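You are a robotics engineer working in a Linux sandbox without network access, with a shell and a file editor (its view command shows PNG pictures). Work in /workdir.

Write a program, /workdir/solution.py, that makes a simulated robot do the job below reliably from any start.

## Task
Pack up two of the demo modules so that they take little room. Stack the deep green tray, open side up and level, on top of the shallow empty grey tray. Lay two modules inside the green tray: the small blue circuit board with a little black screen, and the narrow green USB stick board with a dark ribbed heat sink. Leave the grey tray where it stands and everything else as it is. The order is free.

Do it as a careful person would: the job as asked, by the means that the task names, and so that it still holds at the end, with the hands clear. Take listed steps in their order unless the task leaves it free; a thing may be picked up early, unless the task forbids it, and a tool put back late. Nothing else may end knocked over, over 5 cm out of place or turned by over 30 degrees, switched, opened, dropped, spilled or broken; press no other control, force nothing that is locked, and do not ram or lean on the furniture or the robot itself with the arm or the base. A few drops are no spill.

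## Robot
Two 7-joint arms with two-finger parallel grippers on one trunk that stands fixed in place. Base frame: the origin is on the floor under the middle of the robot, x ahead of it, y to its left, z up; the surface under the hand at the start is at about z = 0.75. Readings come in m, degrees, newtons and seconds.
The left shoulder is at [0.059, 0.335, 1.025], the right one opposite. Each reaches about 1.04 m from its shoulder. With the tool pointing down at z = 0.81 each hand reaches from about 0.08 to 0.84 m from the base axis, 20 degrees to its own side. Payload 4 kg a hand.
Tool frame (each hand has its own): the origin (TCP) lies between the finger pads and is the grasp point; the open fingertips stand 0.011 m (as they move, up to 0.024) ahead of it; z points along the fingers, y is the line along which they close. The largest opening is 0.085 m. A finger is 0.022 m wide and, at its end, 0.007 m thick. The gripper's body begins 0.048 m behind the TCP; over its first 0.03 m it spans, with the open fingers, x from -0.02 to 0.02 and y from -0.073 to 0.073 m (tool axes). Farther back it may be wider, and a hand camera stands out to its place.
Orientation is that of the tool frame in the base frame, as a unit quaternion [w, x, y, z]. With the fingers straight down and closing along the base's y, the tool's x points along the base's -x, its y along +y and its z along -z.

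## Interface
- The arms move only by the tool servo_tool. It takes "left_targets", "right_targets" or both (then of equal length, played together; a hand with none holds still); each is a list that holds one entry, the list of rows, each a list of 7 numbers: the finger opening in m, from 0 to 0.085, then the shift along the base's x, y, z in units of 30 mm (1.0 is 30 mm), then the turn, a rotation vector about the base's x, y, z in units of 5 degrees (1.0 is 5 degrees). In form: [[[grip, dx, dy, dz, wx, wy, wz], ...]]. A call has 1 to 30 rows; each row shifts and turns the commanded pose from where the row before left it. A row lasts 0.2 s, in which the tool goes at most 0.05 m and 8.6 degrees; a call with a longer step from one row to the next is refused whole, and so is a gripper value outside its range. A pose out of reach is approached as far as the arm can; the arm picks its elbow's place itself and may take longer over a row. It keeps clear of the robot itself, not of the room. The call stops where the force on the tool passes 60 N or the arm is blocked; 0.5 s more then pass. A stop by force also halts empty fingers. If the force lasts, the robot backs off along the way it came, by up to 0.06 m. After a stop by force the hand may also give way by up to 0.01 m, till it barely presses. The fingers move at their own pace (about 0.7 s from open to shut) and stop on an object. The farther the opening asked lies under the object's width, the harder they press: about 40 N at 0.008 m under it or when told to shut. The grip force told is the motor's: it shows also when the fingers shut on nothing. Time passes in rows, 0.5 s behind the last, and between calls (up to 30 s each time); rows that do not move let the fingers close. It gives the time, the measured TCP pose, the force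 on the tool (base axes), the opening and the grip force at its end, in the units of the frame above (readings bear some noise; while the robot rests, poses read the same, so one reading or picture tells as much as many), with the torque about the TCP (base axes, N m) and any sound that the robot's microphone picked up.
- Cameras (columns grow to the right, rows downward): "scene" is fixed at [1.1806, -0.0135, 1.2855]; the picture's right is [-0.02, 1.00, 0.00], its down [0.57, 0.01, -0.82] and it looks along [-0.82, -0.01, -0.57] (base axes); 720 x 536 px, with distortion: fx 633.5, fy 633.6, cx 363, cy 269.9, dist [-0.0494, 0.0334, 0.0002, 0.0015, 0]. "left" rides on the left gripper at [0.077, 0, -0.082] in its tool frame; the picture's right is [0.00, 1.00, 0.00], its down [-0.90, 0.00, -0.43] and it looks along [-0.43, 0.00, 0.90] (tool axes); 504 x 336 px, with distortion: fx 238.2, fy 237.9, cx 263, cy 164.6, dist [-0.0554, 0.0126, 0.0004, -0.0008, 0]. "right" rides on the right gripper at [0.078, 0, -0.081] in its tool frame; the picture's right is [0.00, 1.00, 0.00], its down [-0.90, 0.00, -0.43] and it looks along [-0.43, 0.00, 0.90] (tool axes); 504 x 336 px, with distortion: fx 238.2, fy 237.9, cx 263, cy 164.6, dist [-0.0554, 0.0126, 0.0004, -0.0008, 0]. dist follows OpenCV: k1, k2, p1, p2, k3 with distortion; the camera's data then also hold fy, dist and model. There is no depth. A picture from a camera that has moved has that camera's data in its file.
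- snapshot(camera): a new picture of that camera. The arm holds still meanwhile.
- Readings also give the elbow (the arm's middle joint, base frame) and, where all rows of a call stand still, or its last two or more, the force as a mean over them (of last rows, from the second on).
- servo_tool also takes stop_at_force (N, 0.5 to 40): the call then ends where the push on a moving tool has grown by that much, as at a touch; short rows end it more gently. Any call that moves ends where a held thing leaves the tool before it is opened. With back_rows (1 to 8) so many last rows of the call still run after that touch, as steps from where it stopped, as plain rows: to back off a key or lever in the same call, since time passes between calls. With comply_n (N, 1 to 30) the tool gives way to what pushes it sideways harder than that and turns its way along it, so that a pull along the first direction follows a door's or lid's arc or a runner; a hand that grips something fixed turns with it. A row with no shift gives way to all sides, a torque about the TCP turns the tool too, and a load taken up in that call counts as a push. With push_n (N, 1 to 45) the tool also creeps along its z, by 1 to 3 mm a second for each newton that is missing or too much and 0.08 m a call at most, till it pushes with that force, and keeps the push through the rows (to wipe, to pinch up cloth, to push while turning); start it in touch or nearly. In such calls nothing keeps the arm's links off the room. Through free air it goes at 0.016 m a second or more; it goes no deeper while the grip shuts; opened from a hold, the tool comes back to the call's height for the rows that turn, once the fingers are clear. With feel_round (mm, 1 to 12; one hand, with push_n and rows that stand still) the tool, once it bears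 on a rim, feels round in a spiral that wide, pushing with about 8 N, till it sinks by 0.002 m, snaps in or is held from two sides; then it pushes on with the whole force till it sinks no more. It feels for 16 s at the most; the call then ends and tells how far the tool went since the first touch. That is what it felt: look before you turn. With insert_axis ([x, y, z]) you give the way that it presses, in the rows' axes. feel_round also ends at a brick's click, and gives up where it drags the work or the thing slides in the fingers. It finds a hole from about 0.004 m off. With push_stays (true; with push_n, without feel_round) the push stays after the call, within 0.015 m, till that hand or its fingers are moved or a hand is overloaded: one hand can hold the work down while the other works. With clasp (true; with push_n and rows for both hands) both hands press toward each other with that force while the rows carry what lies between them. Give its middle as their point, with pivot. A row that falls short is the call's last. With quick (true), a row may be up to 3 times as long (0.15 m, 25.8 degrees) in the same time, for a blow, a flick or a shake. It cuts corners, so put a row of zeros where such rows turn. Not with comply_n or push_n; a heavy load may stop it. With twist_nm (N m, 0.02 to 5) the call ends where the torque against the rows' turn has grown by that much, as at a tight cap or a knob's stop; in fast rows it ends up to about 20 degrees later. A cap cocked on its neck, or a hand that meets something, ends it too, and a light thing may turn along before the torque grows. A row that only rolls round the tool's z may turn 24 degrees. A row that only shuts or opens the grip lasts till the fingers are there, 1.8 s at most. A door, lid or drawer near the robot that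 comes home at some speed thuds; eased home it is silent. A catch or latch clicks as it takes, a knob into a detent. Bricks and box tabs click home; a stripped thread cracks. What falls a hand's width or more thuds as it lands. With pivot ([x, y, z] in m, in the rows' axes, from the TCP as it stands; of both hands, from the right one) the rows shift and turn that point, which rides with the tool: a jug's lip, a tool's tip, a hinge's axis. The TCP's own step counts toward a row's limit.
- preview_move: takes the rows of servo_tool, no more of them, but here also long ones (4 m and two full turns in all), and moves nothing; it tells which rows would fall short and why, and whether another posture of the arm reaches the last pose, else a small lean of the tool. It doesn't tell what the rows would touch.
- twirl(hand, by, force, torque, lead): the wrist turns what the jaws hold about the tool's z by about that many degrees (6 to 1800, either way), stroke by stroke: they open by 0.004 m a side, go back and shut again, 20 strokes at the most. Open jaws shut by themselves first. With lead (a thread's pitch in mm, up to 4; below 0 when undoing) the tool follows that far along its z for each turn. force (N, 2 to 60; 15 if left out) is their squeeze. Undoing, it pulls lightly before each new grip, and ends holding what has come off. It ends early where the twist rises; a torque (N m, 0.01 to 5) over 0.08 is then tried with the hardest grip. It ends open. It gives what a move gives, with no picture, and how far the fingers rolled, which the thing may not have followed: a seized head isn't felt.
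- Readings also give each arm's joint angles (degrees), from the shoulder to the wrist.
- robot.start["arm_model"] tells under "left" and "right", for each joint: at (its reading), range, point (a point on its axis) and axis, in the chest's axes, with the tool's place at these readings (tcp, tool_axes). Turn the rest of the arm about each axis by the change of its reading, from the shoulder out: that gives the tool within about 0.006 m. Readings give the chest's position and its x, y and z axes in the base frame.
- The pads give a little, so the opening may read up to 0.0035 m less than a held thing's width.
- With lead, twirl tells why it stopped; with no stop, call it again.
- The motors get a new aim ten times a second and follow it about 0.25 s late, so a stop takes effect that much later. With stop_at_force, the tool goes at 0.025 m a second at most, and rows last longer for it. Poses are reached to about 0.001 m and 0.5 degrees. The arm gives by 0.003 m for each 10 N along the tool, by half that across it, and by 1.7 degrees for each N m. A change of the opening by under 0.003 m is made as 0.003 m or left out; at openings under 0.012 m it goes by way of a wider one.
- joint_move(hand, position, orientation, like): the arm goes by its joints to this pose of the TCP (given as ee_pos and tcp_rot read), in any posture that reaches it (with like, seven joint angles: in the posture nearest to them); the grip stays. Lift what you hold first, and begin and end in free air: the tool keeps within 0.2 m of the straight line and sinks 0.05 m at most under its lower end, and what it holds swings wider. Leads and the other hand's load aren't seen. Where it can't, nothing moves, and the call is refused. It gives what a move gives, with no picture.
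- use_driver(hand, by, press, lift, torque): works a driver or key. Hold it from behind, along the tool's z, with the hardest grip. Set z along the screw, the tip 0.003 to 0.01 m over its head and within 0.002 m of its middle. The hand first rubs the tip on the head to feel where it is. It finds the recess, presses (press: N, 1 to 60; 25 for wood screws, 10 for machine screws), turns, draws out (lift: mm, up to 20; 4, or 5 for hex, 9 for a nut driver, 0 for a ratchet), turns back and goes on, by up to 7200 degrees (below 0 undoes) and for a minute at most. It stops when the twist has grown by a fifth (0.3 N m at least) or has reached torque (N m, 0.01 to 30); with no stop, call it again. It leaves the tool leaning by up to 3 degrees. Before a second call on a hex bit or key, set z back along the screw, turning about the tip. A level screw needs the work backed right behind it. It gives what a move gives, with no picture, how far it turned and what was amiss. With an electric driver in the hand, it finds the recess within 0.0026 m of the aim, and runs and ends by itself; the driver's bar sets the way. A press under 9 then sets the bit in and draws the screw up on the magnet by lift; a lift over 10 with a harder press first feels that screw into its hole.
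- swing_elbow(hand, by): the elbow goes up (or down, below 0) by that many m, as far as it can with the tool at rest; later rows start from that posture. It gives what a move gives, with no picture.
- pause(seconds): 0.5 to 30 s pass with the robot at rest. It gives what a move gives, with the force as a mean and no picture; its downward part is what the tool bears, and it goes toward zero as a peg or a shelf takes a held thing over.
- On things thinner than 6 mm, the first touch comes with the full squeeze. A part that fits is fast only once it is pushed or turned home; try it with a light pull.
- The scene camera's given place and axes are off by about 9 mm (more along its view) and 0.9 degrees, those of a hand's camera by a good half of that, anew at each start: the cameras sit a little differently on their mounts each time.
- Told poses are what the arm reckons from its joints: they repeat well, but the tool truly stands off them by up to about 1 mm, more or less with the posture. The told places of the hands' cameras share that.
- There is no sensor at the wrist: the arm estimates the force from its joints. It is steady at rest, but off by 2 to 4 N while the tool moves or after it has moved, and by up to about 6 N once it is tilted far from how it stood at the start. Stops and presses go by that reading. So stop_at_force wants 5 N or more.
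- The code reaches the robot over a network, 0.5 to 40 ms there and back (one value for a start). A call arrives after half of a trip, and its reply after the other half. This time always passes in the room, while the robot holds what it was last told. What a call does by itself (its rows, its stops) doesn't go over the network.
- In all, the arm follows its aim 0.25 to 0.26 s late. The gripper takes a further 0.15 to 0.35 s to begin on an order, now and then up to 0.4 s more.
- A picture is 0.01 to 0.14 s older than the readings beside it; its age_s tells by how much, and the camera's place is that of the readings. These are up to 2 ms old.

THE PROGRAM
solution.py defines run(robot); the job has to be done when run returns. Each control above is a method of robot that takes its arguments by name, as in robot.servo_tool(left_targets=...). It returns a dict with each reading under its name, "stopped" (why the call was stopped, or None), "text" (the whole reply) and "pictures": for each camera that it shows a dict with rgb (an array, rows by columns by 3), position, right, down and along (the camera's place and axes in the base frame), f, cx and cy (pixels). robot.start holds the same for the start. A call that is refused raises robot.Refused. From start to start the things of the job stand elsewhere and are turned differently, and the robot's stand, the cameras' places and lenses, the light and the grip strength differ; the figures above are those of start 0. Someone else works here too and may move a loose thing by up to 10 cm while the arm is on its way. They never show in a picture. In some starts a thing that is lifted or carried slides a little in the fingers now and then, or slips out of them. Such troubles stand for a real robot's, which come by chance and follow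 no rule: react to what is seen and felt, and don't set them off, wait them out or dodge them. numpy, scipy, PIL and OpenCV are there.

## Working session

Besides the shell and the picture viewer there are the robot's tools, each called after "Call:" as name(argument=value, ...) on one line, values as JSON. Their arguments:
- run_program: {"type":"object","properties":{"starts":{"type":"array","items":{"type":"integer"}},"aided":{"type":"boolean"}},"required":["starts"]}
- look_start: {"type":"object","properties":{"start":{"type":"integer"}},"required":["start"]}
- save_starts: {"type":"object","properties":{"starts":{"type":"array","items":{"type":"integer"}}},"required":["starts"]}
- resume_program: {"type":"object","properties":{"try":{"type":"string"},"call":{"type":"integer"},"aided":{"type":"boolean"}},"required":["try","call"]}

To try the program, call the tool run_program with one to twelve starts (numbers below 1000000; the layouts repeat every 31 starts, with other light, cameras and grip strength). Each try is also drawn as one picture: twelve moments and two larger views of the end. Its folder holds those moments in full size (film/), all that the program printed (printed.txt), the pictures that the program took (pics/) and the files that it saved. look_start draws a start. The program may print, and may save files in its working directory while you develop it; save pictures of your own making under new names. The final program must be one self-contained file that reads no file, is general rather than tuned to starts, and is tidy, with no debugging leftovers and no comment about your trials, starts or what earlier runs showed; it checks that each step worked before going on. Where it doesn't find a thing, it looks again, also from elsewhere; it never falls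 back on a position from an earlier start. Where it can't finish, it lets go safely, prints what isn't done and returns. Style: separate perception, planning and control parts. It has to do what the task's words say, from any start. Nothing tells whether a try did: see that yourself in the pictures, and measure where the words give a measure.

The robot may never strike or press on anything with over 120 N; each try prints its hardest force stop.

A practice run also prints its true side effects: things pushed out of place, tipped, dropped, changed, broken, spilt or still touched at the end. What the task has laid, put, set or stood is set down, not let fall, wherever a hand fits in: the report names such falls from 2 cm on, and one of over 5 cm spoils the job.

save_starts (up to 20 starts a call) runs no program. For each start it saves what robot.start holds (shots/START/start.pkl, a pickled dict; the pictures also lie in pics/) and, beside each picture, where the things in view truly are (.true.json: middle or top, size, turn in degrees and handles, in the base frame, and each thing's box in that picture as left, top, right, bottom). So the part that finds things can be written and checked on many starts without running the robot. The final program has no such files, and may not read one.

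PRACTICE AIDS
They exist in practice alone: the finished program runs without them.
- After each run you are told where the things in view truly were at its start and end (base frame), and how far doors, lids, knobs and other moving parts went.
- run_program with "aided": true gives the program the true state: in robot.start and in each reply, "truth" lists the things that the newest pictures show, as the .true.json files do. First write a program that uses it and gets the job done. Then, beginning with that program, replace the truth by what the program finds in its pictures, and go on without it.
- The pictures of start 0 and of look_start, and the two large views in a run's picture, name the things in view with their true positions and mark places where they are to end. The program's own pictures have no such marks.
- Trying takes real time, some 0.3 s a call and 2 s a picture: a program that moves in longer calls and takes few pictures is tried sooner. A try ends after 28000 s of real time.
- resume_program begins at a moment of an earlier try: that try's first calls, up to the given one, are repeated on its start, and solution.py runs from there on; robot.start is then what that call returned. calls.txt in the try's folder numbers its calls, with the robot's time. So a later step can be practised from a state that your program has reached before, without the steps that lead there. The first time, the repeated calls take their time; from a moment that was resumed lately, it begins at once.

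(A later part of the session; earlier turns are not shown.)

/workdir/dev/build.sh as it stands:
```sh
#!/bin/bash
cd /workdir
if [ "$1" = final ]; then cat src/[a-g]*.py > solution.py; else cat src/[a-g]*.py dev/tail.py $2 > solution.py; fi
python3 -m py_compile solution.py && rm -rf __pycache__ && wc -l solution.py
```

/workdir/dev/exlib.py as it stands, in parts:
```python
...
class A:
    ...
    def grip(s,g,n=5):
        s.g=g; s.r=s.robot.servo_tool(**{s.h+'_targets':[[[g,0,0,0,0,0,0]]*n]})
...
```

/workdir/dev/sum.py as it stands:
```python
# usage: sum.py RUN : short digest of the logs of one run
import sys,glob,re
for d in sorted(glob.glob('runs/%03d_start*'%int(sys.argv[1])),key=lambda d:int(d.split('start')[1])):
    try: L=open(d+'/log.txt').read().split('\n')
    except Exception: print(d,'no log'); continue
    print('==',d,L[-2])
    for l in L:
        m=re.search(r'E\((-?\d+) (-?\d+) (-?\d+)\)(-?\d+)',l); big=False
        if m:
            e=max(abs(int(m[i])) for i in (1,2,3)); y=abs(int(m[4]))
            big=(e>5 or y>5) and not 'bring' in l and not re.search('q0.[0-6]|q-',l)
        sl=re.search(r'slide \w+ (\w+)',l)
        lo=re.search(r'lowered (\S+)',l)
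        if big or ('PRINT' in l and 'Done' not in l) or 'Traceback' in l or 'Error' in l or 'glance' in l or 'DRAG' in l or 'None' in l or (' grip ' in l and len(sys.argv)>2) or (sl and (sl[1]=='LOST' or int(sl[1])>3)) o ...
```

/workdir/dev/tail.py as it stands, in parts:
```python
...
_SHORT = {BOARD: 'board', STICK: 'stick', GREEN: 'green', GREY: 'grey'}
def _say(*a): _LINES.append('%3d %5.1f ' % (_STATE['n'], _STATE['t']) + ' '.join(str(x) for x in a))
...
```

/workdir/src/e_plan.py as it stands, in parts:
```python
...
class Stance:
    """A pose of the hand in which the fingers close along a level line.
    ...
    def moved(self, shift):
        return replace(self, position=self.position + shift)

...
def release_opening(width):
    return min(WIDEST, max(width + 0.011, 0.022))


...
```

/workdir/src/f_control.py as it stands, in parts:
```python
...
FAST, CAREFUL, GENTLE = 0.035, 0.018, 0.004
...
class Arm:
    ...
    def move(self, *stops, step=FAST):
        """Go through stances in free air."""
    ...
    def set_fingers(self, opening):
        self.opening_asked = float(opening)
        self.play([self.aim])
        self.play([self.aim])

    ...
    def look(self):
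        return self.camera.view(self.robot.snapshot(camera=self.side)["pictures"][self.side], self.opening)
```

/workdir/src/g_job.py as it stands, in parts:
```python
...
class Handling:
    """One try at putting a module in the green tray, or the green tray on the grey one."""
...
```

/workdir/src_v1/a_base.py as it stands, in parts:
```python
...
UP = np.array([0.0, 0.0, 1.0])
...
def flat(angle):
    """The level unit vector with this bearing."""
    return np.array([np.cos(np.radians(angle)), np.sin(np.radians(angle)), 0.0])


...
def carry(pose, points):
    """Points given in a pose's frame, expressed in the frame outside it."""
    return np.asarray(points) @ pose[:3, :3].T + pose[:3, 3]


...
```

Call:
run_program(starts=[18,19,20,22,23,24,26,27,29], aided=true)

```text
start 18: the program ran to its end; ended at 332 s after 267 calls; force stops 0; side effects: none; picture: runs/020_start18/film.png
truly, at the start (base frame, m): green dice tray middle [0.59, 0.017, 0.764], turned -33.0 degrees; grey plate tray middle [0.616, -0.215, 0.756], turned 55.0 degrees; blue signer board middle [0.816, 0.054, 0.759], turned 131.0 degrees; green dice tray top [0.59, 0.017, 0.752], turned 57.0 degrees; green stick miner middle [0.619, 0.258, 0.758], turned 0.0 degrees; laminated guide board middle [0.807, 0.38, 0.752], turned 180.0 degrees; round power plug middle [0.81, -0.185, 0.755], turned 90.0 degrees; black touchscreen wallet middle [0.816, -0.087, 0.756], turned -169.0 degrees; steel punching block middle [0.83, 0.57, 0.761], turned 180.0 degrees; orange opening pick middle [0.827, -0.054, 0.751], turned 176.0 degrees; white charging plug middle [0.811, -0.385, 0.754], turned 90.0 degrees; grey node computer middle [0.937, 0.393, 0.772], turned 178.0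 degrees
truly, at the end (base frame, m): green dice tray middle [0.616, -0.219, 0.776], turned -36.0 degrees; grey plate tray middle [0.616, -0.215, 0.756], turned 55.0 degrees; blue signer board middle [0.619, -0.251, 0.772], turned 143.0 degrees; green dice tray top [0.616, -0.219, 0.764], turned 54.0 degrees; green stick miner middle [0.622, -0.19, 0.772], turned -130.0 degrees; spray bottle middle [0.51, -0.725, 0.885], turned -90.0 degrees; grey signer memory card middle [0.641, -0.268, 0.768], turned 53.0 degrees
truly, parts that move: centre punch tip slides from 0 (shut) to 12 (open) mm: -0 at the start, -0 to -0 on the way, -0 at the end; cased miner fan turns from 0 (shut) to 360 (open) degrees: 0 at the start, 0 to 0 on the way, 0 at the end; signer select button slides from 0 (shut) to 0 (open) mm: -0 at the start, -0 to -0 on the way, -0 at the end; touchscreen wallet side button slides from 0 (shut) to 0 (open) mm: -0 at the start, -0 to -0 on the way, -0 at the end; wallet on key slides from 0 (shut) to 1 (open) mm: -0 at the start, -0 to -0 on the way, -0 at the end; cased miner reset button slides from 0 (shut) to 1 (open) mm: -0 at the start, -0 to -0 on the way, -0 at the end; cased miner page button slides from 0 (shut) to 1 (open) mm: -0 at the start, -0 to -0 on the way, -0 at the end; signer b key slides from 0 (shut) to 0 (open) mm: -0 at the start, -0 to -0 on the way, -0 at the end
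Setback: the USB stick board slipped out of the fingers.
Setback: the USB stick board is not where it was.
Setback: the USB stick board slipped out of the fingers.
Done: both modules lie in the green tray, which stands on the grey tray.

start 19: the program ran to its end; ended at 213 s after 156 calls; force stops 0; side effects: none; picture: runs/020_start19/film.png
truly, at the start (base frame, m): green dice tray middle [0.604, -0.135, 0.764], turned -54.0 degrees; grey plate tray middle [0.555, -0.332, 0.756], turned -174.0 degrees; blue signer board middle [0.843, -0.076, 0.759], turned 77.0 degrees; green dice tray top [0.604, -0.135, 0.752], turned 36.0 degrees; green stick miner middle [0.669, 0.158, 0.758], turned 0.0 degrees; round power plug middle [0.86, -0.285, 0.755], turned 90.0 degrees; white charging plug middle [0.861, -0.485, 0.754], turned 90.0 degrees; chip card reader middle [0.85, -0.566, 0.771], turned -180.0 degrees; black touchscreen wallet middle [0.866, -0.187, 0.756], turned -169.0 degrees
truly, at the end (base frame, m): green dice tray middle [0.555, -0.332, 0.776], turned -84.0 degrees; blue signer board middle [0.573, -0.313, 0.772], turned 7.0 degrees; green dice tray top [0.555, -0.332, 0.764], turned 6.0 degrees; green stick miner middle [0.538, -0.358, 0.772], turned -85.0 degrees
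truly, parts that move: cased miner fan turns from 0 (shut) to 360 (open) degrees: 0 at the start, 0 to 0 on the way, 0 at the end; touchscreen wallet side button slides from 0 (shut) to 0 (open) mm: -0 at the start, -0 to -0 on the way, -0 at the end; wallet on key slides from 0 (shut) to 1 (open) mm: -0 at the start, -0 to -0 on the way, -0 at the end; wallet ok key slides from 0 (shut) to 1 (open) mm: -0 at the start, -0 to -0 on the way, -0 at the end; wallet down key slides from 0 (shut) to 1 (open) mm: -0 at the start, -0 to -0 on the way, -0 at the end; wallet f key slides from 0 (shut) to 1 (open) mm: -0 at the start, -0 to -0 on the way, -0 at the end; signer select button slides from 0 (shut) to 0 (open) mm: -0 at the start, -0 to -0 on the way, -0 at the end; signer b key slides from 0 (shut) to 0 (open) mm: -0 at the start, -0 to -0 on the way, -0 at the end
Done: both modules lie in the green tray, which stands on the grey tray.

start 20: the program ran to its end; ended at 201 s after 157 calls; force stops 0; side effects: none; picture: runs/020_start20/film.png
truly, at the start (base frame, m): green dice tray middle [0.63, 0.028, 0.764], turned -3.0 degrees; grey plate tray middle [0.65, -0.302, 0.756], turned -164.0 degrees; blue signer board middle [0.785, 0.102, 0.759], turned 42.0 degrees; green dice tray top [0.63, 0.028, 0.752], turned 87.0 degrees; green stick miner middle [0.619, 0.208, 0.758], turned 0.0 degrees; laminated guide board middle [0.807, 0.33, 0.752], turned 180.0 degrees; round power plug middle [0.809, -0.235, 0.755], turned 90.0 degrees; black touchscreen wallet middle [0.816, -0.137, 0.756], turned -169.0 degrees; orange opening pick middle [0.827, -0.104, 0.751], turned 176.0 degrees; steel punching block middle [0.83, 0.52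, 0.761], turned 180.0 degrees; clear usb dongle middle [0.858, -0.077, 0.755], turned 68.0 degrees; grey node computer middle [0.937, 0.342, 0.772], turned 178.0 degrees; centre punch tip middle [0.773, 0.595, 0.758], slid to -0.0 (shut 0.0, open 0.012); handwritten note card middle [0.895, -0.129, 0.751], turned -176.0 degrees; oblong blank backup plate middle [0.883, -0.048, 0.753], turned 143.0 degrees; white charging plug middle [0.811, -0.435, 0.754], turned 90.0 degrees
truly, at the end (base frame, m): green dice tray middle [0.652, -0.298, 0.776], turned -74.0 degrees; grey plate tray middle [0.65, -0.302, 0.756], turned -164.0 degrees; blue signer board middle [0.679, -0.309, 0.772], turned -75.0 degrees; green dice tray top [0.652, -0.298, 0.764], turned 16.0 degrees; green stick miner middle [0.624, -0.312, 0.772], turned 15.0 degrees; grey signer memory card middle [0.672, -0.282, 0.768], turned -165.0 degrees; spray bottle middle [0.51, -0.775, 0.885], turned -90.0 degrees
truly, parts that move: centre punch tip slides from 0 (shut) to 12 (open) mm: -0 at the start, -0 to -0 on the way, -0 at the end; touchscreen wallet side button slides from 0 (shut) to 0 (open) mm: -0 at the start, -0 to -0 on the way, -0 at the end; signer select button slides from 0 (shut) to 0 (open) mm: -0 at the start, -0 to -0 on the way, -0 at the end; cased miner fan turns from 0 (shut) to 360 (open) degrees: 0 at the start, 0 to 0 on the way, 0 at the end; cased miner reset button slides from 0 (shut) to 1 (open) mm: -0 at the start, -0 to -0 on the way, -0 at the end; cased miner page button slides from 0 (shut) to 1 (open) mm: -0 at the start, -0 to -0 on the way, -0 at the end; signer b key slides from 0 (shut) to 0 (open) mm: -0 at the start, -0 to -0 on the way, -0 at the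 end; signer a key slides from 0 (shut) to 0 (open) mm: -0 at the start, -0 to -0 on the way, -0 at the end
Done: both modules lie in the green tray, which stands on the grey tray.

start 22: the program ran to its end; ended at 229 s after 158 calls; force stops 0; side effects: none; picture: runs/020_start22/film.png
truly, at the start (base frame, m): green dice tray middle [0.606, -0.145, 0.764], turned 7.0 degrees; grey plate tray middle [0.552, -0.328, 0.756], turned 2.0 degrees; blue signer board middle [0.856, 0.162, 0.759], turned 113.0 degrees; green dice tray top [0.606, -0.145, 0.752], turned 97.0 degrees; green stick miner middle [0.669, 0.208, 0.758], turned 0.0 degrees; round power plug middle [0.859, -0.235, 0.755], turned 90.0 degrees; black touchscreen wallet middle [0.866, -0.137, 0.756], turned -169.0 degrees; laminated guide board middle [0.857, 0.33, 0.752], turned 180.0 degrees
truly, at the end (base frame, m): green dice tray middle [0.55, -0.326, 0.776], turned 3.0 degrees; grey plate tray middle [0.552, -0.328, 0.756], turned 2.0 degrees; blue signer board middle [0.522, -0.304, 0.772], turned 92.0 degrees; green dice tray top [0.55, -0.326, 0.764], turned 93.0 degrees; green stick miner middle [0.575, -0.331, 0.772], turned 2.0 degrees; signer a key middle [0.516, -0.327, 0.78], slid to -0.0 (shut 0.0, open 0.0); grey signer memory card middle [0.523, -0.332, 0.768], turned 2.0 degrees; spray bottle middle [0.56, -0.775, 0.885], turned -90.0 degrees
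truly, parts that move: wallet down key slides from 0 (shut) to 1 (open) mm: -0 at the start, -0 to -0 on the way, -0 at the end; wallet ok key slides from 0 (shut) to 1 (open) mm: -0 at the start, -0 to -0 on the way, -0 at the end; wallet on key slides from 0 (shut) to 1 (open) mm: -0 at the start, -0 to -0 on the way, -0 at the end; wallet up key slides from 0 (shut) to 1 (open) mm: -0 at the start, -0 to -0 on the way, -0 at the end; wallet delete key slides from 0 (shut) to 1 (open) mm: -0 at the start, -0 to -0 on the way, -0 at the end; centre punch tip slides from 0 (shut) to 12 (open) mm: -0 at the start, -0 to -0 on the way, -0 at the end; cased miner fan turns from 0 (shut) to 360 (open) degrees: 0 at the start, 0 to 0 on the way, 0 at the end; bare miner board fan turns from 0 (shut) to 360 (open) degrees: 0 at the start, 0 to 0 on the way, 0 at the end
Done: both modules lie in the green tray, which stands on the grey tray.

start 23: the program ran to its end; ended at 252 s after 197 calls; force stops 0; side effects: none; picture: runs/020_start23/film.png
truly, at the start (base frame, m): green dice tray middle [0.58, -0.009, 0.764], turned -44.0 degrees; grey plate tray middle [0.609, -0.404, 0.756], turned -9.0 degrees; blue signer board middle [0.767, 0.095, 0.759], turned 127.0 degrees; green dice tray top [0.58, -0.009, 0.752], turned 46.0 degrees; green stick miner middle [0.619, 0.208, 0.758], turned 0.0 degrees; laminated guide board middle [0.807, 0.33, 0.752], turned 180.0 degrees; round power plug middle [0.809, -0.235, 0.755], turned 90.0 degrees; black touchscreen wallet middle [0.816, -0.137, 0.756], turned -169.0 degrees; white charging plug middle [0.811, -0.435, 0.754], turned 90.0 degrees
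truly, at the end (base frame, m): green dice tray middle [0.613, -0.404, 0.776], turned -9.0 degrees; grey plate tray middle [0.609, -0.404, 0.756], turned -9.0 degrees; blue signer board middle [0.636, -0.38, 0.772], turned 171.0 degrees; green dice tray top [0.613, -0.404, 0.764], turned 81.0 degrees; green stick miner middle [0.596, -0.427, 0.772], turned 80.0 degrees; grey signer memory card middle [0.664, -0.385, 0.768], turned 81.0 degrees; spray bottle middle [0.51, -0.775, 0.885], turned -90.0 degrees
truly, parts that move: wallet down key slides from 0 (shut) to 1 (open) mm: -0 at the start, -0 to -0 on the way, -0 at the end; cased miner fan turns from 0 (shut) to 360 (open) degrees: 0 at the start, 0 to 0 on the way, 0 at the end; wallet on key slides from 0 (shut) to 1 (open) mm: -0 at the start, -0 to -0 on the way, -0 at the end; touchscreen wallet side button slides from 0 (shut) to 0 (open) mm: -0 at the start, -0 to -0 on the way, -0 at the end; wallet ok key slides from 0 (shut) to 1 (open) mm: -0 at the start, -0 to -0 on the way, -0 at the end; centre punch tip slides from 0 (shut) to 12 (open) mm: -0 at the start, -0 to -0 on the way, -0 at the end; signer select button slides from 0 (shut) to 0 (open) mm: -0 at the start, -0 to -0 on the way, -0 at the end; cased miner reset button slides from 0 (shut) to 1 (open) mm: -0 at the start, -0 to -0 on the way, -0 at the end
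Setback: the blue board slipped out of the fingers.
Done: both modules lie in the green tray, which stands on the grey tray.

start 24: the program ran to its end; ended at 303 s after 232 calls; force stops 0; side effects: none; picture: runs/020_start24/film.png
truly, at the start (base frame, m): green dice tray middle [0.591, -0.067, 0.764], turned 84.0 degrees; grey plate tray middle [0.565, -0.349, 0.756], turned 80.0 degrees; blue signer board middle [0.813, 0.106, 0.759], turned -88.0 degrees; green dice tray top [0.591, -0.067, 0.752], turned 174.0 degrees; green stick miner middle [0.669, 0.208, 0.758], turned 0.0 degrees; round power plug middle [0.859, -0.235, 0.755], turned 90.0 degrees; black touchscreen wallet middle [0.866, -0.137, 0.756], turned -169.0 degrees
truly, at the end (base frame, m): green dice tray middle [0.565, -0.353, 0.776], turned 80.0 degrees; blue signer board middle [0.595, -0.338, 0.772], turned -101.0 degrees; green dice tray top [0.565, -0.353, 0.764], turned 170.0 degrees; green stick miner middle [0.538, -0.337, 0.772], turned -10.0 degrees; signer select button middle [0.591, -0.361, 0.782], slid to -0.0 (shut 0.0, open 0.0); spray bottle middle [0.56, -0.775, 0.885], turned -90.0 degrees
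truly, parts that move: cased miner fan turns from 0 (shut) to 360 (open) degrees: 0 at the start, 0 to 0 on the way, 0 at the end; touchscreen wallet side button slides from 0 (shut) to 0 (open) mm: -0 at the start, -0 to -0 on the way, -0 at the end; signer select button slides from 0 (shut) to 0 (open) mm: -0 at the start, -0 to -0 on the way, -0 at the end; cased miner reset button slides from 0 (shut) to 1 (open) mm: -0 at the start, -0 to -0 on the way, -0 at the end; cased miner page button slides from 0 (shut) to 1 (open) mm: -0 at the start, -0 to -0 on the way, -0 at the end; signer b key slides from 0 (shut) to 0 (open) mm: -0 at the start, -0 to -0 on the way, -0 at the end; signer c key slides from 0 (shut) to 0 (open) mm: -0 at the start, -0 to -0 on the way, -0 at the end; signer a key slides from 0 (shut) to 0 (open) mm: -0 at the start, -0 to -0 on the way, -0 at the end
Setback: the USB stick board is not where it was.
Setback: the green tray is not where it was.
Done: both modules lie in the green tray, which stands on the grey tray.

start 26: the program ran to its end; ended at 216 s after 156 calls; force stops 0; side effects: none; picture: runs/020_start26/film.png
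truly, at the start (base frame, m): green dice tray middle [0.746, -0.072, 0.764], turned 3.0 degrees; grey plate tray middle [0.586, -0.362, 0.756], turned 94.0 degrees; blue signer board middle [0.88, 0.002, 0.759], turned -14.0 degrees; green dice tray top [0.746, -0.072, 0.752], turned 93.0 degrees; green stick miner middle [0.719, 0.158, 0.758], turned 0.0 degrees
truly, at the end (base frame, m): green dice tray middle [0.588, -0.363, 0.776], turned 19.0 degrees; grey plate tray middle [0.586, -0.362, 0.756], turned 94.0 degrees; blue signer board middle [0.598, -0.334, 0.772], turned 19.0 degrees; green dice tray top [0.588, -0.363, 0.764], turned 109.0 degrees; green stick miner middle [0.584, -0.393, 0.772], turned -72.0 degrees
truly, parts that move: cased miner fan turns from 0 (shut) to 360 (open) degrees: 0 at the start, 0 to 0 on the way, 0 at the end; touchscreen wallet side button slides from 0 (shut) to 0 (open) mm: -0 at the start, -0 to -0 on the way, -0 at the end; wallet on key slides from 0 (shut) to 1 (open) mm: -0 at the start, -0 to -0 on the way, -0 at the end; wallet ok key slides from 0 (shut) to 1 (open) mm: -0 at the start, -0 to -0 on the way, -0 at the end; wallet f key slides from 0 (shut) to 1 (open) mm: -0 at the start, -0 to -0 on the way, -0 at the end; signer select button slides from 0 (shut) to 0 (open) mm: -0 at the start, -0 to -0 on the way, -0 at the end; cased miner reset button slides from 0 (shut) to 1 (open) mm: -0 at the start, -0 to -0 on the way, -0 at the end; signer b key slides from 0 (shut) to 0 (open) mm: -0 at the start, -0 to -0 on the way, -0 at the end
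Done: both modules lie in the green tray, which stands on the grey tray.

start 27: the program ran to its end; ended at 278 s after 196 calls; force stops 0; side effects: none; picture: runs/020_start27/film.png
truly, at the start (base frame, m): green dice tray middle [0.715, -0.133, 0.764], turned -60.0 degrees; grey plate tray middle [0.693, -0.425, 0.756], turned 106.0 degrees; blue signer board middle [0.922, 0.134, 0.759], turned 2.0 degrees; green dice tray top [0.715, -0.133, 0.752], turned 30.0 degrees; green stick miner middle [0.719, 0.158, 0.758], turned 0.0 degrees; round power plug middle [0.909, -0.285, 0.755], turned 90.0 degrees; laminated guide board middle [0.907, 0.28, 0.752], turned 180.0 degrees; black touchscreen wallet middle [0.916, -0.187, 0.756], turned -169.0 degrees
truly, at the end (base frame, m): green dice tray middle [0.697, -0.427, 0.776], turned -75.0 degrees; grey plate tray middle [0.693, -0.425, 0.756], turned 106.0 degrees; blue signer board middle [0.71, -0.403, 0.772], turned -75.0 degrees; green dice tray top [0.697, -0.427, 0.764], turned 15.0 degrees; green stick miner middle [0.677, -0.45, 0.772], turned 15.0 degrees
truly, parts that move: wallet down key slides from 0 (shut) to 1 (open) mm: -0 at the start, -0 to -0 on the way, -0 at the end; wallet ok key slides from 0 (shut) to 1 (open) mm: -0 at the start, -0 to -0 on the way, -0 at the end; wallet on key slides from 0 (shut) to 1 (open) mm: -0 at the start, -0 to -0 on the way, -0 at the end; wallet f key slides from 0 (shut) to 1 (open) mm: -0 at the start, -0 to -0 on the way, -0 at the end; touchscreen wallet side button slides from 0 (shut) to 0 (open) mm: -0 at the start, -0 to -0 on the way, -0 at the end; cased miner fan turns from 0 (shut) to 360 (open) degrees: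 0 at the start, 0 to 0 on the way, 0 at the end; wallet delete key slides from 0 (shut) to 1 (open) mm: -0 at the start, -0 to -0 on the way, -0 at the end; centre punch tip slides from 0 (shut) to 12 (open) mm: -0 at the start, -0 to -0 on the way, -0 at the end
Setback: the USB stick board is not where it was.
Done: both modules lie in the green tray, which stands on the grey tray.

start 29: the program ran to its end; ended at 196 s after 155 calls; force stops 0; side effects: none; picture: runs/020_start29/film.png
truly, at the start (base frame, m): green dice tray middle [0.552, 0.03, 0.764], turned 80.0 degrees; grey plate tray middle [0.644, -0.163, 0.756], turned -14.0 degrees; blue signer board middle [0.846, 0.083, 0.759], turned -8.0 degrees; green dice tray top [0.552, 0.03, 0.752], turned 170.0 degrees; green stick miner middle [0.669, 0.158, 0.758], turned 0.0 degrees
truly, at the end (base frame, m): green dice tray middle [0.649, -0.165, 0.776], turned 77.0 degrees; grey plate tray middle [0.644, -0.163, 0.756], turned -14.0 degrees; blue signer board middle [0.673, -0.144, 0.772], turned -14.0 degrees; green dice tray top [0.649, -0.165, 0.764], turned 167.0 degrees; green stick miner middle [0.65, -0.193, 0.772], turned 76.0 degrees
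truly, parts that move: centre punch tip slides from 0 (shut) to 12 (open) mm: -0 at the start, -0 to -0 on the way, -0 at the end; cased miner fan turns from 0 (shut) to 360 (open) degrees: 0 at the start, 0 to 0 on the way, 0 at the end; touchscreen wallet side button slides from 0 (shut) to 0 (open) mm: -0 at the start, -0 to -0 on the way, -0 at the end; bare miner board fan turns from 0 (shut) to 360 (open) degrees: 0 at the start, 0 to 0 on the way, 0 at the end; signer select button slides from 0 (shut) to 0 (open) mm: -0 at the start, -0 to -0 on the way, -0 at the end; cased miner reset button slides from 0 (shut) to 1 (open) mm: -0 at the start, -0 to -0 on the way, -0 at the end; cased miner page button slides from 0 (shut) to 1 (open) mm: -0 at the start, -0 to -0 on the way, -0 at the end; signer b key slides from 0 (shut) to 0 (open) mm: -0 at the start, -0 to -0 on the way, -0 at the end
Done: both modules lie in the green tray, which stands on the grey tray.
```

```bash
cd /workdir && python3 dev/sum.py 20 | cut -c1-140; grep -B14 -A12 "green tray is not where" runs/020_start24/log.txt | cut -c1-150
```

```text
== runs/020_start18 267 332.4 END pics 108
 92 129.0 PRINT Setback: the USB stick board slipped out of the fingers.
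119 166.1 PRINT Setback: the USB stick board is not where it was.
161 210.0 PRINT Setback: the USB stick board slipped out of the fingers.
200 254.5    slide stick 4 (595 45 793) y-33 l3 E(1 -2 -1)3 T91
== runs/020_start19 156 213.2 END pics 62
 92 143.3    slide stick 11 (606 -164 797) y36 l10 E(2 2 5)1 T88
== runs/020_start20 157 200.7 END pics 63
109 150.3  calibrate 2 False (0 0 0) 
== runs/020_start22 158 229.4 END pics 62
== runs/020_start23 197 252.3 END pics 78
 48  73.5 PRINT Setback: the blue board slipped out of the fingers.
== runs/020_start24 232 303.0 END pics 94
 79 114.1 PRINT Setback: the USB stick board is not where it was.
119 158.2    slide stick LOST (566 -57 796) y84 l1 E(-1 -6 20)0 T67
121 164.0   lowered 34.2 F[0.5, -1.2, 0.6] 
122 165.3   lowered 29.8 F[-0.2, 0.1, -0.5] 
126 169.6 PRINT Setback: the green tray is not where it was.
142 194.0    measure 1 stick q0.90 s0.83 (677 144 786) y92 l0 E(3 -5 28)0 T90
== runs/020_start26 156 216.1 END pics 62
 87 113.6  route 2 level 82 to (713 -101 783) h3 t20 
 89 118.1  route 2 level 82 to (713 -101 783) h3 t20 
133 183.1  route 2 level 77 to (610 -431 794) h19 t5 
135 186.1  route 2 level 77 to (610 -431 794) h19 t5 
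== runs/020_start27 196 277.5 END pics 79
  4  18.7  calibrate 2 False (0 0 0) 
  6  20.5  calibrate 3 False (0 0 0) 
 87 135.4 PRINT Setback: the USB stick board is not where it was.
== runs/020_start29 155 196.2 END pics 62
115 149.5    fit close stick q0.58 s0.67 d1 (675 123 758) y93 l0 E(-1 -1 -1)-0 T90
115 149.5  route 2 level 37 to (563 -76 778) h264 t0 
117 152.5    slide stick 0 (675 123 794) y93 l0 E(-1 -1 0)1 T90
117 152.5    fit bring green q0.73 s0.00 d0 (591 -68 764) y84 l0 E(0 -1 -0)0 T0
117 152.5    fit bring green q0.47 s0.00 d24 (584 -67 764) y94 l0 E(-7 0 -0)10 T0
117 152.5  route 2 level 37 to (563 -76 778) h264 t0 
119 158.2    slide stick LOST (566 -57 796) y84 l1 E(-1 -6 20)0 T67
119 158.2    fit bring green q-1.01 s0.60 d0 (591 -68 764) y84 l0 E(39 86 -0)-8 T0
119 158.2    fit bring green q0.40 s0.70 d133 (529 -94 764) y124 l0 E(-23 60 -0)32 T0
121 164.0    reply stopped in row 4 (left hand): the force on the tool changed by as much as was asked; the commanded pose now lies on the row's line,
121 164.0   lowered 34.2 F[0.5, -1.2, 0.6] 
122 165.3    reply stopped in row 4 (left hand): the force on the tool changed by as much as was asked; the commanded pose now lies on the row's line,
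122 165.3   lowered 29.8 F[-0.2, 0.1, -0.5] 
125 168.1   fingers 37 -> 37.6 
126 169.6 PRINT Setback: the green tray is not where it was.
126 169.6  inspect green (591 -68 764)
128 171.9    measure 1 green q0.89 s0.93 (553 -154 764) y93 l0 E(1 -0 -0)1 T0
140 180.6    measure 6 green q0.96 s0.90 (552 -155 764) y92 l0 E(0 -1 -0)0 T0
140 180.6    measure 6 board q0.96 s0.97 (579 -134 760) y-88 l0 E(1 -1 0)1 T0
140 180.6    fit <genexpr> stick q-0.61 s0.81 d12 (526 -311 762) y56 l4 E(-148 -460 4)-36 T90
140 180.6    fit <genexpr> stick q-0.59 s0.83 d24 (512 -333 764) y72 l4 E(-162 -482 6)-20 T90
140 180.6    fit <genexpr> stick q-0.76 s0.84 d29 (531 -313 761) y71 l4 E(-143 -462 3)-21 T90
140 180.6    fit <genexpr> stick q-0.66 s0.77 d22 (519 -324 762) y-118 l4 E(-155 -473 4)150 T90
140 180.6    fit <genexpr> stick q-0.59 s0.77 d16 (516 -329 764) y-117 l4 E(-158 -478 6)151 T90
140 180.6    fit <genexpr> stick q-1.50 s0.77 d13 (533 -305 761) y-127 l4 E(-141 -454 3)141 T90
140 180.6    fit <genexpr> stick q-0.55 s0.80 d16 (525 -306 762) y52 l176 E(-149 -455 4)-40 T90
140 180.6    fit <genexpr> stick q-1.10 s0.81 d15 (518 -327 764) y62 l176 E(-156 -476 6)-30 T90
```

```bash
cd /workdir && python3 dev/vl.py 20_24 3 1.0 115p 117p 119p; cp dev/m1.png /tmp/a.png; python3 dev/vl.py 20_19 3 1.0 88p 90p 92p; cp dev/m1.png /tmp/b.png; python3 dev/vl.py 20_18 3 1.0 196p 198p 200p; python3 -c "
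import cv2,numpy as np
cv2.imwrite('dev/m1.png',np.vstack([cv2.imread(f) for f in ('/tmp/a.png','/tmp/b.png','dev/m1.png')]))"; cat dev/t_slide.py; grep -h "slide\|left the tool" runs/020_start18/log.txt runs/020_start19/log.txt runs/020_start23/log.txt | cut -c1-110
```

```text
exec(open('dev/vl.py').read().split("if __name__")[0])
import re
_ls=optimize.least_squares
info={}
def ls(f,x,**k):
    r=_ls(f,x,**k); info['x']=r.x; e=np.linalg.norm(r.fun[:-3].reshape(-1,2),axis=1); info['n']=(len(e),int((e<2.5).sum())); return r
optimize.least_squares=ls
for run in sys.argv[1:]:
    L=runlog(run); a=run.split('_'); txt=open('runs/%03d_start%s/log.txt'%(int(a[0]),a[1])).read().split('\n')
    E={e['n']:e for e in L['views']}; conf=[]
    for l in txt:
        m=re.match(r'\s*(\d+)\s+\S+\s+fit (close|bring|confirm) (\w+)',l)
        if not m: continue
        n,kind,nm=int(m[1]),m[2],m[3]
        if kind=='confirm': conf.append(n); continue
        if kind=='close':
            th=SH[nm]; v0=mkview(E[n]); held=inverse(v0.tool)@E[n]['poses'][nm]; seen=set()
            for c in conf[-2:]:
                v=mkview(E[c]); info.clear(); h=follow_slide(th,v0,held,v); true=inverse(v.tool)@v0.tool@held
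                print(run,nm,'  fake',c,(true-held)[:3,3].round(3)*1000,info.get('x',np.zeros(3)).round(1),info.get('n'),'err %.1f'%(1000*th.shift(h,true)))
        elif n not in seen:
            seen.add(n); info.clear(); h=follow_slide(th,v0,held,mkview(E[n])); print(run,th.name[:5],n,info.get('x',np.zeros(3)).round(1),info.get('n'),'moved %.1f'%(1000*th.shift(h,held)))
 41  62.2    slide board 0 (817 56 795) y137 l0 E(-0 1 -1)1 T0
 43  67.4    slide board 0 (593 -13 795) y146 l0 E(-1 -0 -1)0 T0
 86 117.8    slide stick 1 (622 261 795) y92 l0 E(1 3 -1)2 T90
 87 123.8    reply stopped in row 19 (left hand): the held thing left the tool; the commanded pose is now the 
156 205.4    reply stopped in row 3 (left hand): the held thing left the tool; the commanded pose is now the m
198 248.1    slide stick 1 (698 206 794) y51 l0 E(3 2 -1)3 T90
200 254.5    slide stick 4 (595 45 793) y-33 l3 E(1 -2 -1)3 T91
246 306.1    slide green 1 (585 15 795) y59 l0 E(-2 -0 0)1 T1
248 310.0    slide green 1 (615 -219 796) y55 l0 E(-2 1 -0)1 T1
 41  61.5    slide board 0 (842 -75 795) y71 l0 E(-0 2 -1)0 T1
 43  66.4    slide board 0 (611 -107 796) y36 l0 E(1 2 -0)-0 T0
 90 136.8    slide stick 1 (668 161 794) y91 l0 E(-0 3 0)2 T90
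 92 143.3    slide stick 11 (606 -164 797) y36 l10 E(2 2 5)1 T88
135 189.3    slide green 1 (603 -136 795) y36 l0 E(-1 0 -0)-0 T1
137 192.7    slide green 2 (554 -331 796) y6 l0 E(-1 -0 -0)0 T1
 43  68.8    reply stopped in row 4 (left hand): the held thing left the tool; the commanded pose is now the m
 85 110.2    slide board 0 (773 102 795) y131 l0 E(0 1 -1)0 T0
 87 114.6    slide board 1 (612 -2 796) y136 l0 E(-0 1 -1)-0 T0
130 167.3    slide stick 0 (620 208 796) y89 l0 E(1 -0 -0)0 T90
132 173.8    slide stick 2 (554 -18 795) y136 l1 E(1 1 1)1 T90
176 225.0    slide green 1 (578 -12 795) y47 l0 E(-1 -1 -0)0 T1
178 231.0    slide green 1 (612 -406 795) y82 l0 E(-2 -2 -0)1 T1
```

View /workdir/dev/m1.png

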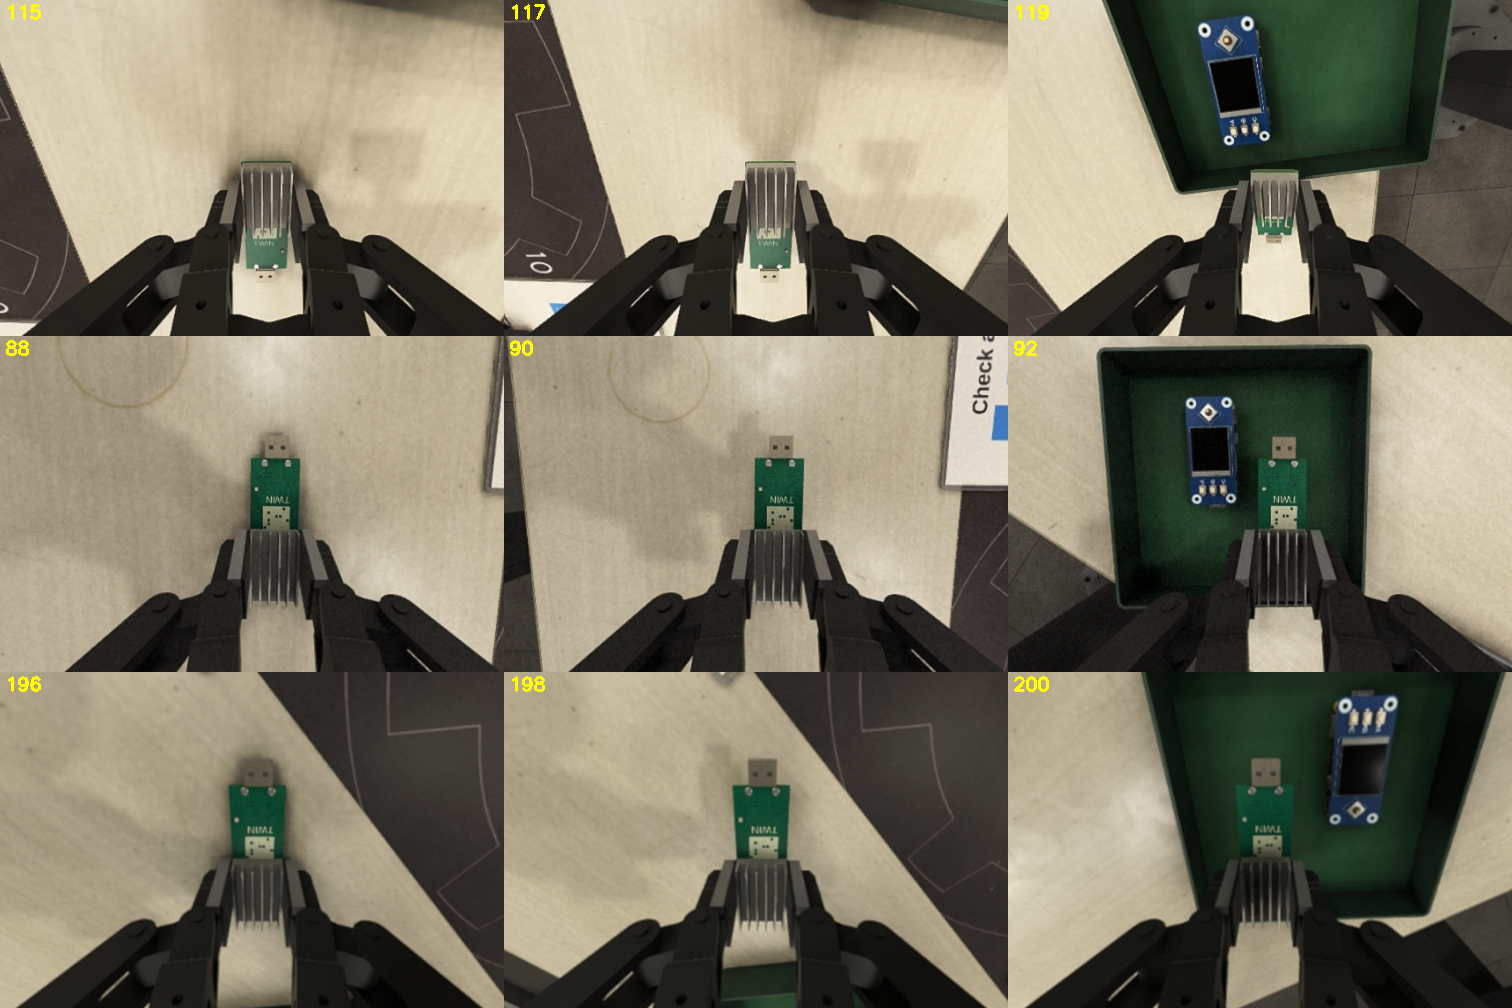

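```bash
cd /workdir && cat > dev/x_pairs.py <<'E'

_rng = np.random.default_rng(int(time.time()))
_sd = Handling.set_down
def _sd2(h, stance):
    _sd(h, stance)
    a = h.arm; a.set_fingers(release_opening(h.grip.width)); s0 = a.stance
    tip = carry(s0.pose, [0, 0, 0.018])
    for k in range(7):
        dt = _rng.uniform(-28, 28) * (0.4 if h.thing.is_tray else 1); up = _rng.uniform(0.002, 0.014) + 0.011 * abs(np.sin(np.radians(dt)))
        if k == 0: dt, up = 0, 0.005
        s = Stance(np.zeros(3), s0.heading, s0.tilt + dt)
        s = s.moved(tip - carry(s.pose, [0, 0, 0.018]) + UP * up + flat(s0.heading) * _rng.uniform(-0.004, 0.004))
        try: a.move(s, step=CAREFUL)
        except Setback: break
        a.look(); _say('   PAIR', _SHORT[h.thing])
    a.move(s0.moved(UP * 0.01), step=CAREFUL)
Handling.set_down = _sd2
E
dev/build.sh dev dev/x_pairs.py
```

```text
1754 solution.py
```

Call:
run_program(starts=[34,35,36,37], aided=true)

```text
start 34: the program ran to its end; ended at 277 s after 240 calls; force stops 0; side effects: none; picture: runs/021_start34/film.png
truly, at the start (base frame, m): green dice tray middle [0.612, 0.006, 0.764], turned 79.0 degrees; grey plate tray middle [0.497, -0.218, 0.756], turned -120.0 degrees; blue signer board middle [0.76, 0.024, 0.759], turned 84.0 degrees; green dice tray top [0.612, 0.006, 0.752], turned 169.0 degrees; green stick miner middle [0.619, 0.208, 0.758], turned 0.0 degrees; laminated guide board middle [0.807, 0.33, 0.752], turned 180.0 degrees; steel punching block middle [0.83, 0.52, 0.761], turned 180.0 degrees; grey node computer middle [0.937, 0.342, 0.772], turned 178.0 degrees; centre punch tip middle [0.773, 0.595, 0.758], slid to -0.0 (shut 0.0, open 0.012); round power plug middle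 [0.809, -0.235, 0.755], turned 90.0 degrees; touchscreen wallet side button middle [0.781, -0.107, 0.757], slid to -0.0 (shut 0.0, open 0.0)
truly, at the end (base frame, m): green dice tray middle [0.5, -0.218, 0.776], turned 60.0 degrees; grey plate tray middle [0.497, -0.218, 0.756], turned -120.0 degrees; blue signer board middle [0.532, -0.216, 0.772], turned 60.0 degrees; green dice tray top [0.5, -0.218, 0.764], turned 150.0 degrees; green stick miner middle [0.471, -0.219, 0.772], turned -30.0 degrees; spray bottle trigger middle [0.51, -0.738, 0.975], turned to -0.0 degrees (shut 0.0, open 20.0); grey signer memory card middle [0.517, -0.241, 0.768], turned -30.0 degrees; spray bottle middle [0.51, -0.775, 0.885], turned -90.0 degrees
truly, parts that move: centre punch tip slides from 0 (shut) to 12 (open) mm: -0 at the start, -0 to -0 on the way, -0 at the end; touchscreen wallet side button slides from 0 (shut) to 0 (open) mm: -0 at the start, -0 to -0 on the way, -0 at the end; spray bottle trigger turns from 0 (shut) to 20 (open) degrees: -0 at the start, -0 to -0 on the way, -0 at the end; cased miner fan turns from 0 (shut) to 360 (open) degrees: 0 at the start, 0 to 0 on the way, 0 at the end; signer select button slides from 0 (shut) to 0 (open) mm: -0 at the start, -0 to -0 on the way, -0 at the end; wallet on key slides from 0 (shut) to 1 (open) mm: -0 at the start, -0 to -0 on the way, -0 at the end; wallet ok key slides from 0 (shut) to 1 (open) mm: -0 at the start, -0 to -0 on the way, -0 at the end; cased miner reset button slides from 0 (shut) to 1 (open) mm: -0 at the start, -0 to -0 on the way, -0 at the end
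Setback: the USB stick board is not where it was.
Done: both modules lie in the green tray, which stands on the grey tray.

start 35: the program ran to its end; ended at 247 s after 207 calls; force stops 0; side effects: none; picture: runs/021_start35/film.png
truly, at the start (base frame, m): green dice tray middle [0.585, 0.0, 0.764], turned 5.0 degrees; grey plate tray middle [0.713, -0.29, 0.756], turned -48.0 degrees; blue signer board middle [0.822, 0.137, 0.759], turned -173.0 degrees; green dice tray top [0.585, 0.0, 0.752], turned 95.0 degrees; green stick miner middle [0.669, 0.158, 0.758], turned 0.0 degrees; laminated guide board middle [0.857, 0.28, 0.752], turned 180.0 degrees; black touchscreen wallet middle [0.866, -0.187, 0.756], turned -169.0 degrees
truly, at the end (base frame, m): green dice tray middle [0.715, -0.29, 0.776], turned -48.0 degrees; grey plate tray middle [0.713, -0.29, 0.756], turned -48.0 degrees; blue signer board middle [0.708, -0.327, 0.772], turned 131.0 degrees; green dice tray top [0.715, -0.29, 0.764], turned 42.0 degrees; green stick miner middle [0.741, -0.273, 0.772], turned 36.0 degrees
truly, parts that move: wallet down key slides from 0 (shut) to 1 (open) mm: -0 at the start, -0 to -0 on the way, -0 at the end; wallet ok key slides from 0 (shut) to 1 (open) mm: -0 at the start, -0 to -0 on the way, -0 at the end; wallet on key slides from 0 (shut) to 1 (open) mm: -0 at the start, -0 to -0 on the way, -0 at the end; wallet up key slides from 0 (shut) to 1 (open) mm: -0 at the start, -0 to -0 on the way, -0 at the end; touchscreen wallet side button slides from 0 (shut) to 0 (open) mm: -0 at the start, -0 to -0 on the way, -0 at the end; cased miner fan turns from 0 (shut) to 360 (open) degrees: 0 at the start, 0 to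 0 on the way, 0 at the end; centre punch tip slides from 0 (shut) to 12 (open) mm: -0 at the start, -0 to -0 on the way, -0 at the end; bare miner board fan turns from 0 (shut) to 360 (open) degrees: 0 at the start, 0 to 0 on the way, 0 at the end
Done: both modules lie in the green tray, which stands on the grey tray.

start 36: the program ran to its end; ended at 243 s after 206 calls; force stops 0; side effects: none; picture: runs/021_start36/film.png
truly, at the start (base frame, m): green dice tray middle [0.568, 0.023, 0.764], turned 172.0 degrees; grey plate tray middle [0.567, -0.218, 0.756], turned -138.0 degrees; blue signer board middle [0.855, 0.208, 0.759], turned 165.0 degrees; green dice tray top [0.568, 0.023, 0.752], turned -98.0 degrees; green stick miner middle [0.669, 0.258, 0.758], turned 0.0 degrees
truly, at the end (base frame, m): green dice tray middle [0.57, -0.221, 0.776], turned -137.0 degrees; grey plate tray middle [0.567, -0.218, 0.756], turned -138.0 degrees; blue signer board middle [0.57, -0.185, 0.772], turned -138.0 degrees; green dice tray top [0.57, -0.221, 0.764], turned -47.0 degrees; green stick miner middle [0.578, -0.246, 0.772], turned 132.0 degrees; spray bottle middle [0.56, -0.725, 0.885], turned -90.0 degrees
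truly, parts that move: centre punch tip slides from 0 (shut) to 12 (open) mm: -0 at the start, -0 to -0 on the way, -0 at the end; cased miner fan turns from 0 (shut) to 360 (open) degrees: 0 at the start, 0 to 0 on the way, 0 at the end; bare miner board fan turns from 0 (shut) to 360 (open) degrees: 0 at the start, 0 to 0 on the way, 0 at the end; cased miner reset button slides from 0 (shut) to 1 (open) mm: -0 at the start, -0 to -0 on the way, -0 at the end; touchscreen wallet side button slides from 0 (shut) to 0 (open) mm: -0 at the start, -0 to -0 on the way, -0 at the end; signer select button slides from 0 (shut) to 0 (open) mm: -0 at the start, -0 to -0 on the way, -0 at the end; signer b key slides from 0 (shut) to 0 (open) mm: -0 at the start, -0 to -0 on the way, -0 at the end; signer c key slides from 0 (shut) to 0 (open) mm: -0 at the start, -0 to -0 on the way, -0 at the end
Done: both modules lie in the green tray, which stands on the grey tray.

start 37: the program ran to its end; ended at 236 s after 206 calls; force stops 0; side effects: none; picture: runs/021_start37/film.png
truly, at the start (base frame, m): green dice tray middle [0.657, 0.086, 0.764], turned 128.0 degrees; grey plate tray middle [0.711, -0.216, 0.756], turned -119.0 degrees; blue signer board middle [0.864, 0.099, 0.759], turned 102.0 degrees; green dice tray top [0.657, 0.086, 0.752], turned -142.0 degrees; green stick miner middle [0.719, 0.258, 0.758], turned 0.0 degrees
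truly, at the end (base frame, m): green dice tray middle [0.714, -0.215, 0.776], turned 151.0 degrees; grey plate tray middle [0.711, -0.216, 0.756], turned -119.0 degrees; blue signer board middle [0.741, -0.207, 0.772], turned 152.0 degrees; green dice tray top [0.714, -0.215, 0.764], turned -119.0 degrees; green stick miner middle [0.686, -0.227, 0.772], turned -121.0 degrees; spray bottle trigger middle [0.61, -0.688, 0.975], turned to -0.0 degrees (shut 0.0, open 20.0); spray bottle middle [0.61, -0.725, 0.885], turned -90.0 degrees
truly, parts that move: spray bottle trigger turns from 0 (shut) to 20 (open) degrees: -0 at the start, -0 to -0 on the way, -0 at the end; centre punch tip slides from 0 (shut) to 12 (open) mm: -0 at the start, -0 to -0 on the way, -0 at the end; cased miner fan turns from 0 (shut) to 360 (open) degrees: 0 at the start, 0 to 0 on the way, 0 at the end; signer select button slides from 0 (shut) to 0 (open) mm: -0 at the start, -0 to -0 on the way, -0 at the end; wallet on key slides from 0 (shut) to 1 (open) mm: -0 at the start, -0 to -0 on the way, -0 at the end; touchscreen wallet side button slides from 0 (shut) to 0 (open) mm: -0 at the start, -0 to -0 on the way, -0 at the end; cased miner reset button slides from 0 (shut) to 1 (open) mm: -0 at the start, -0 to -0 on the way, -0 at the end; cased miner page button slides from 0 (shut) to 1 (open) mm: -0 at the start, -0 to -0 on the way, -0 at the end
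Done: both modules lie in the green tray, which stands on the grey tray.
```

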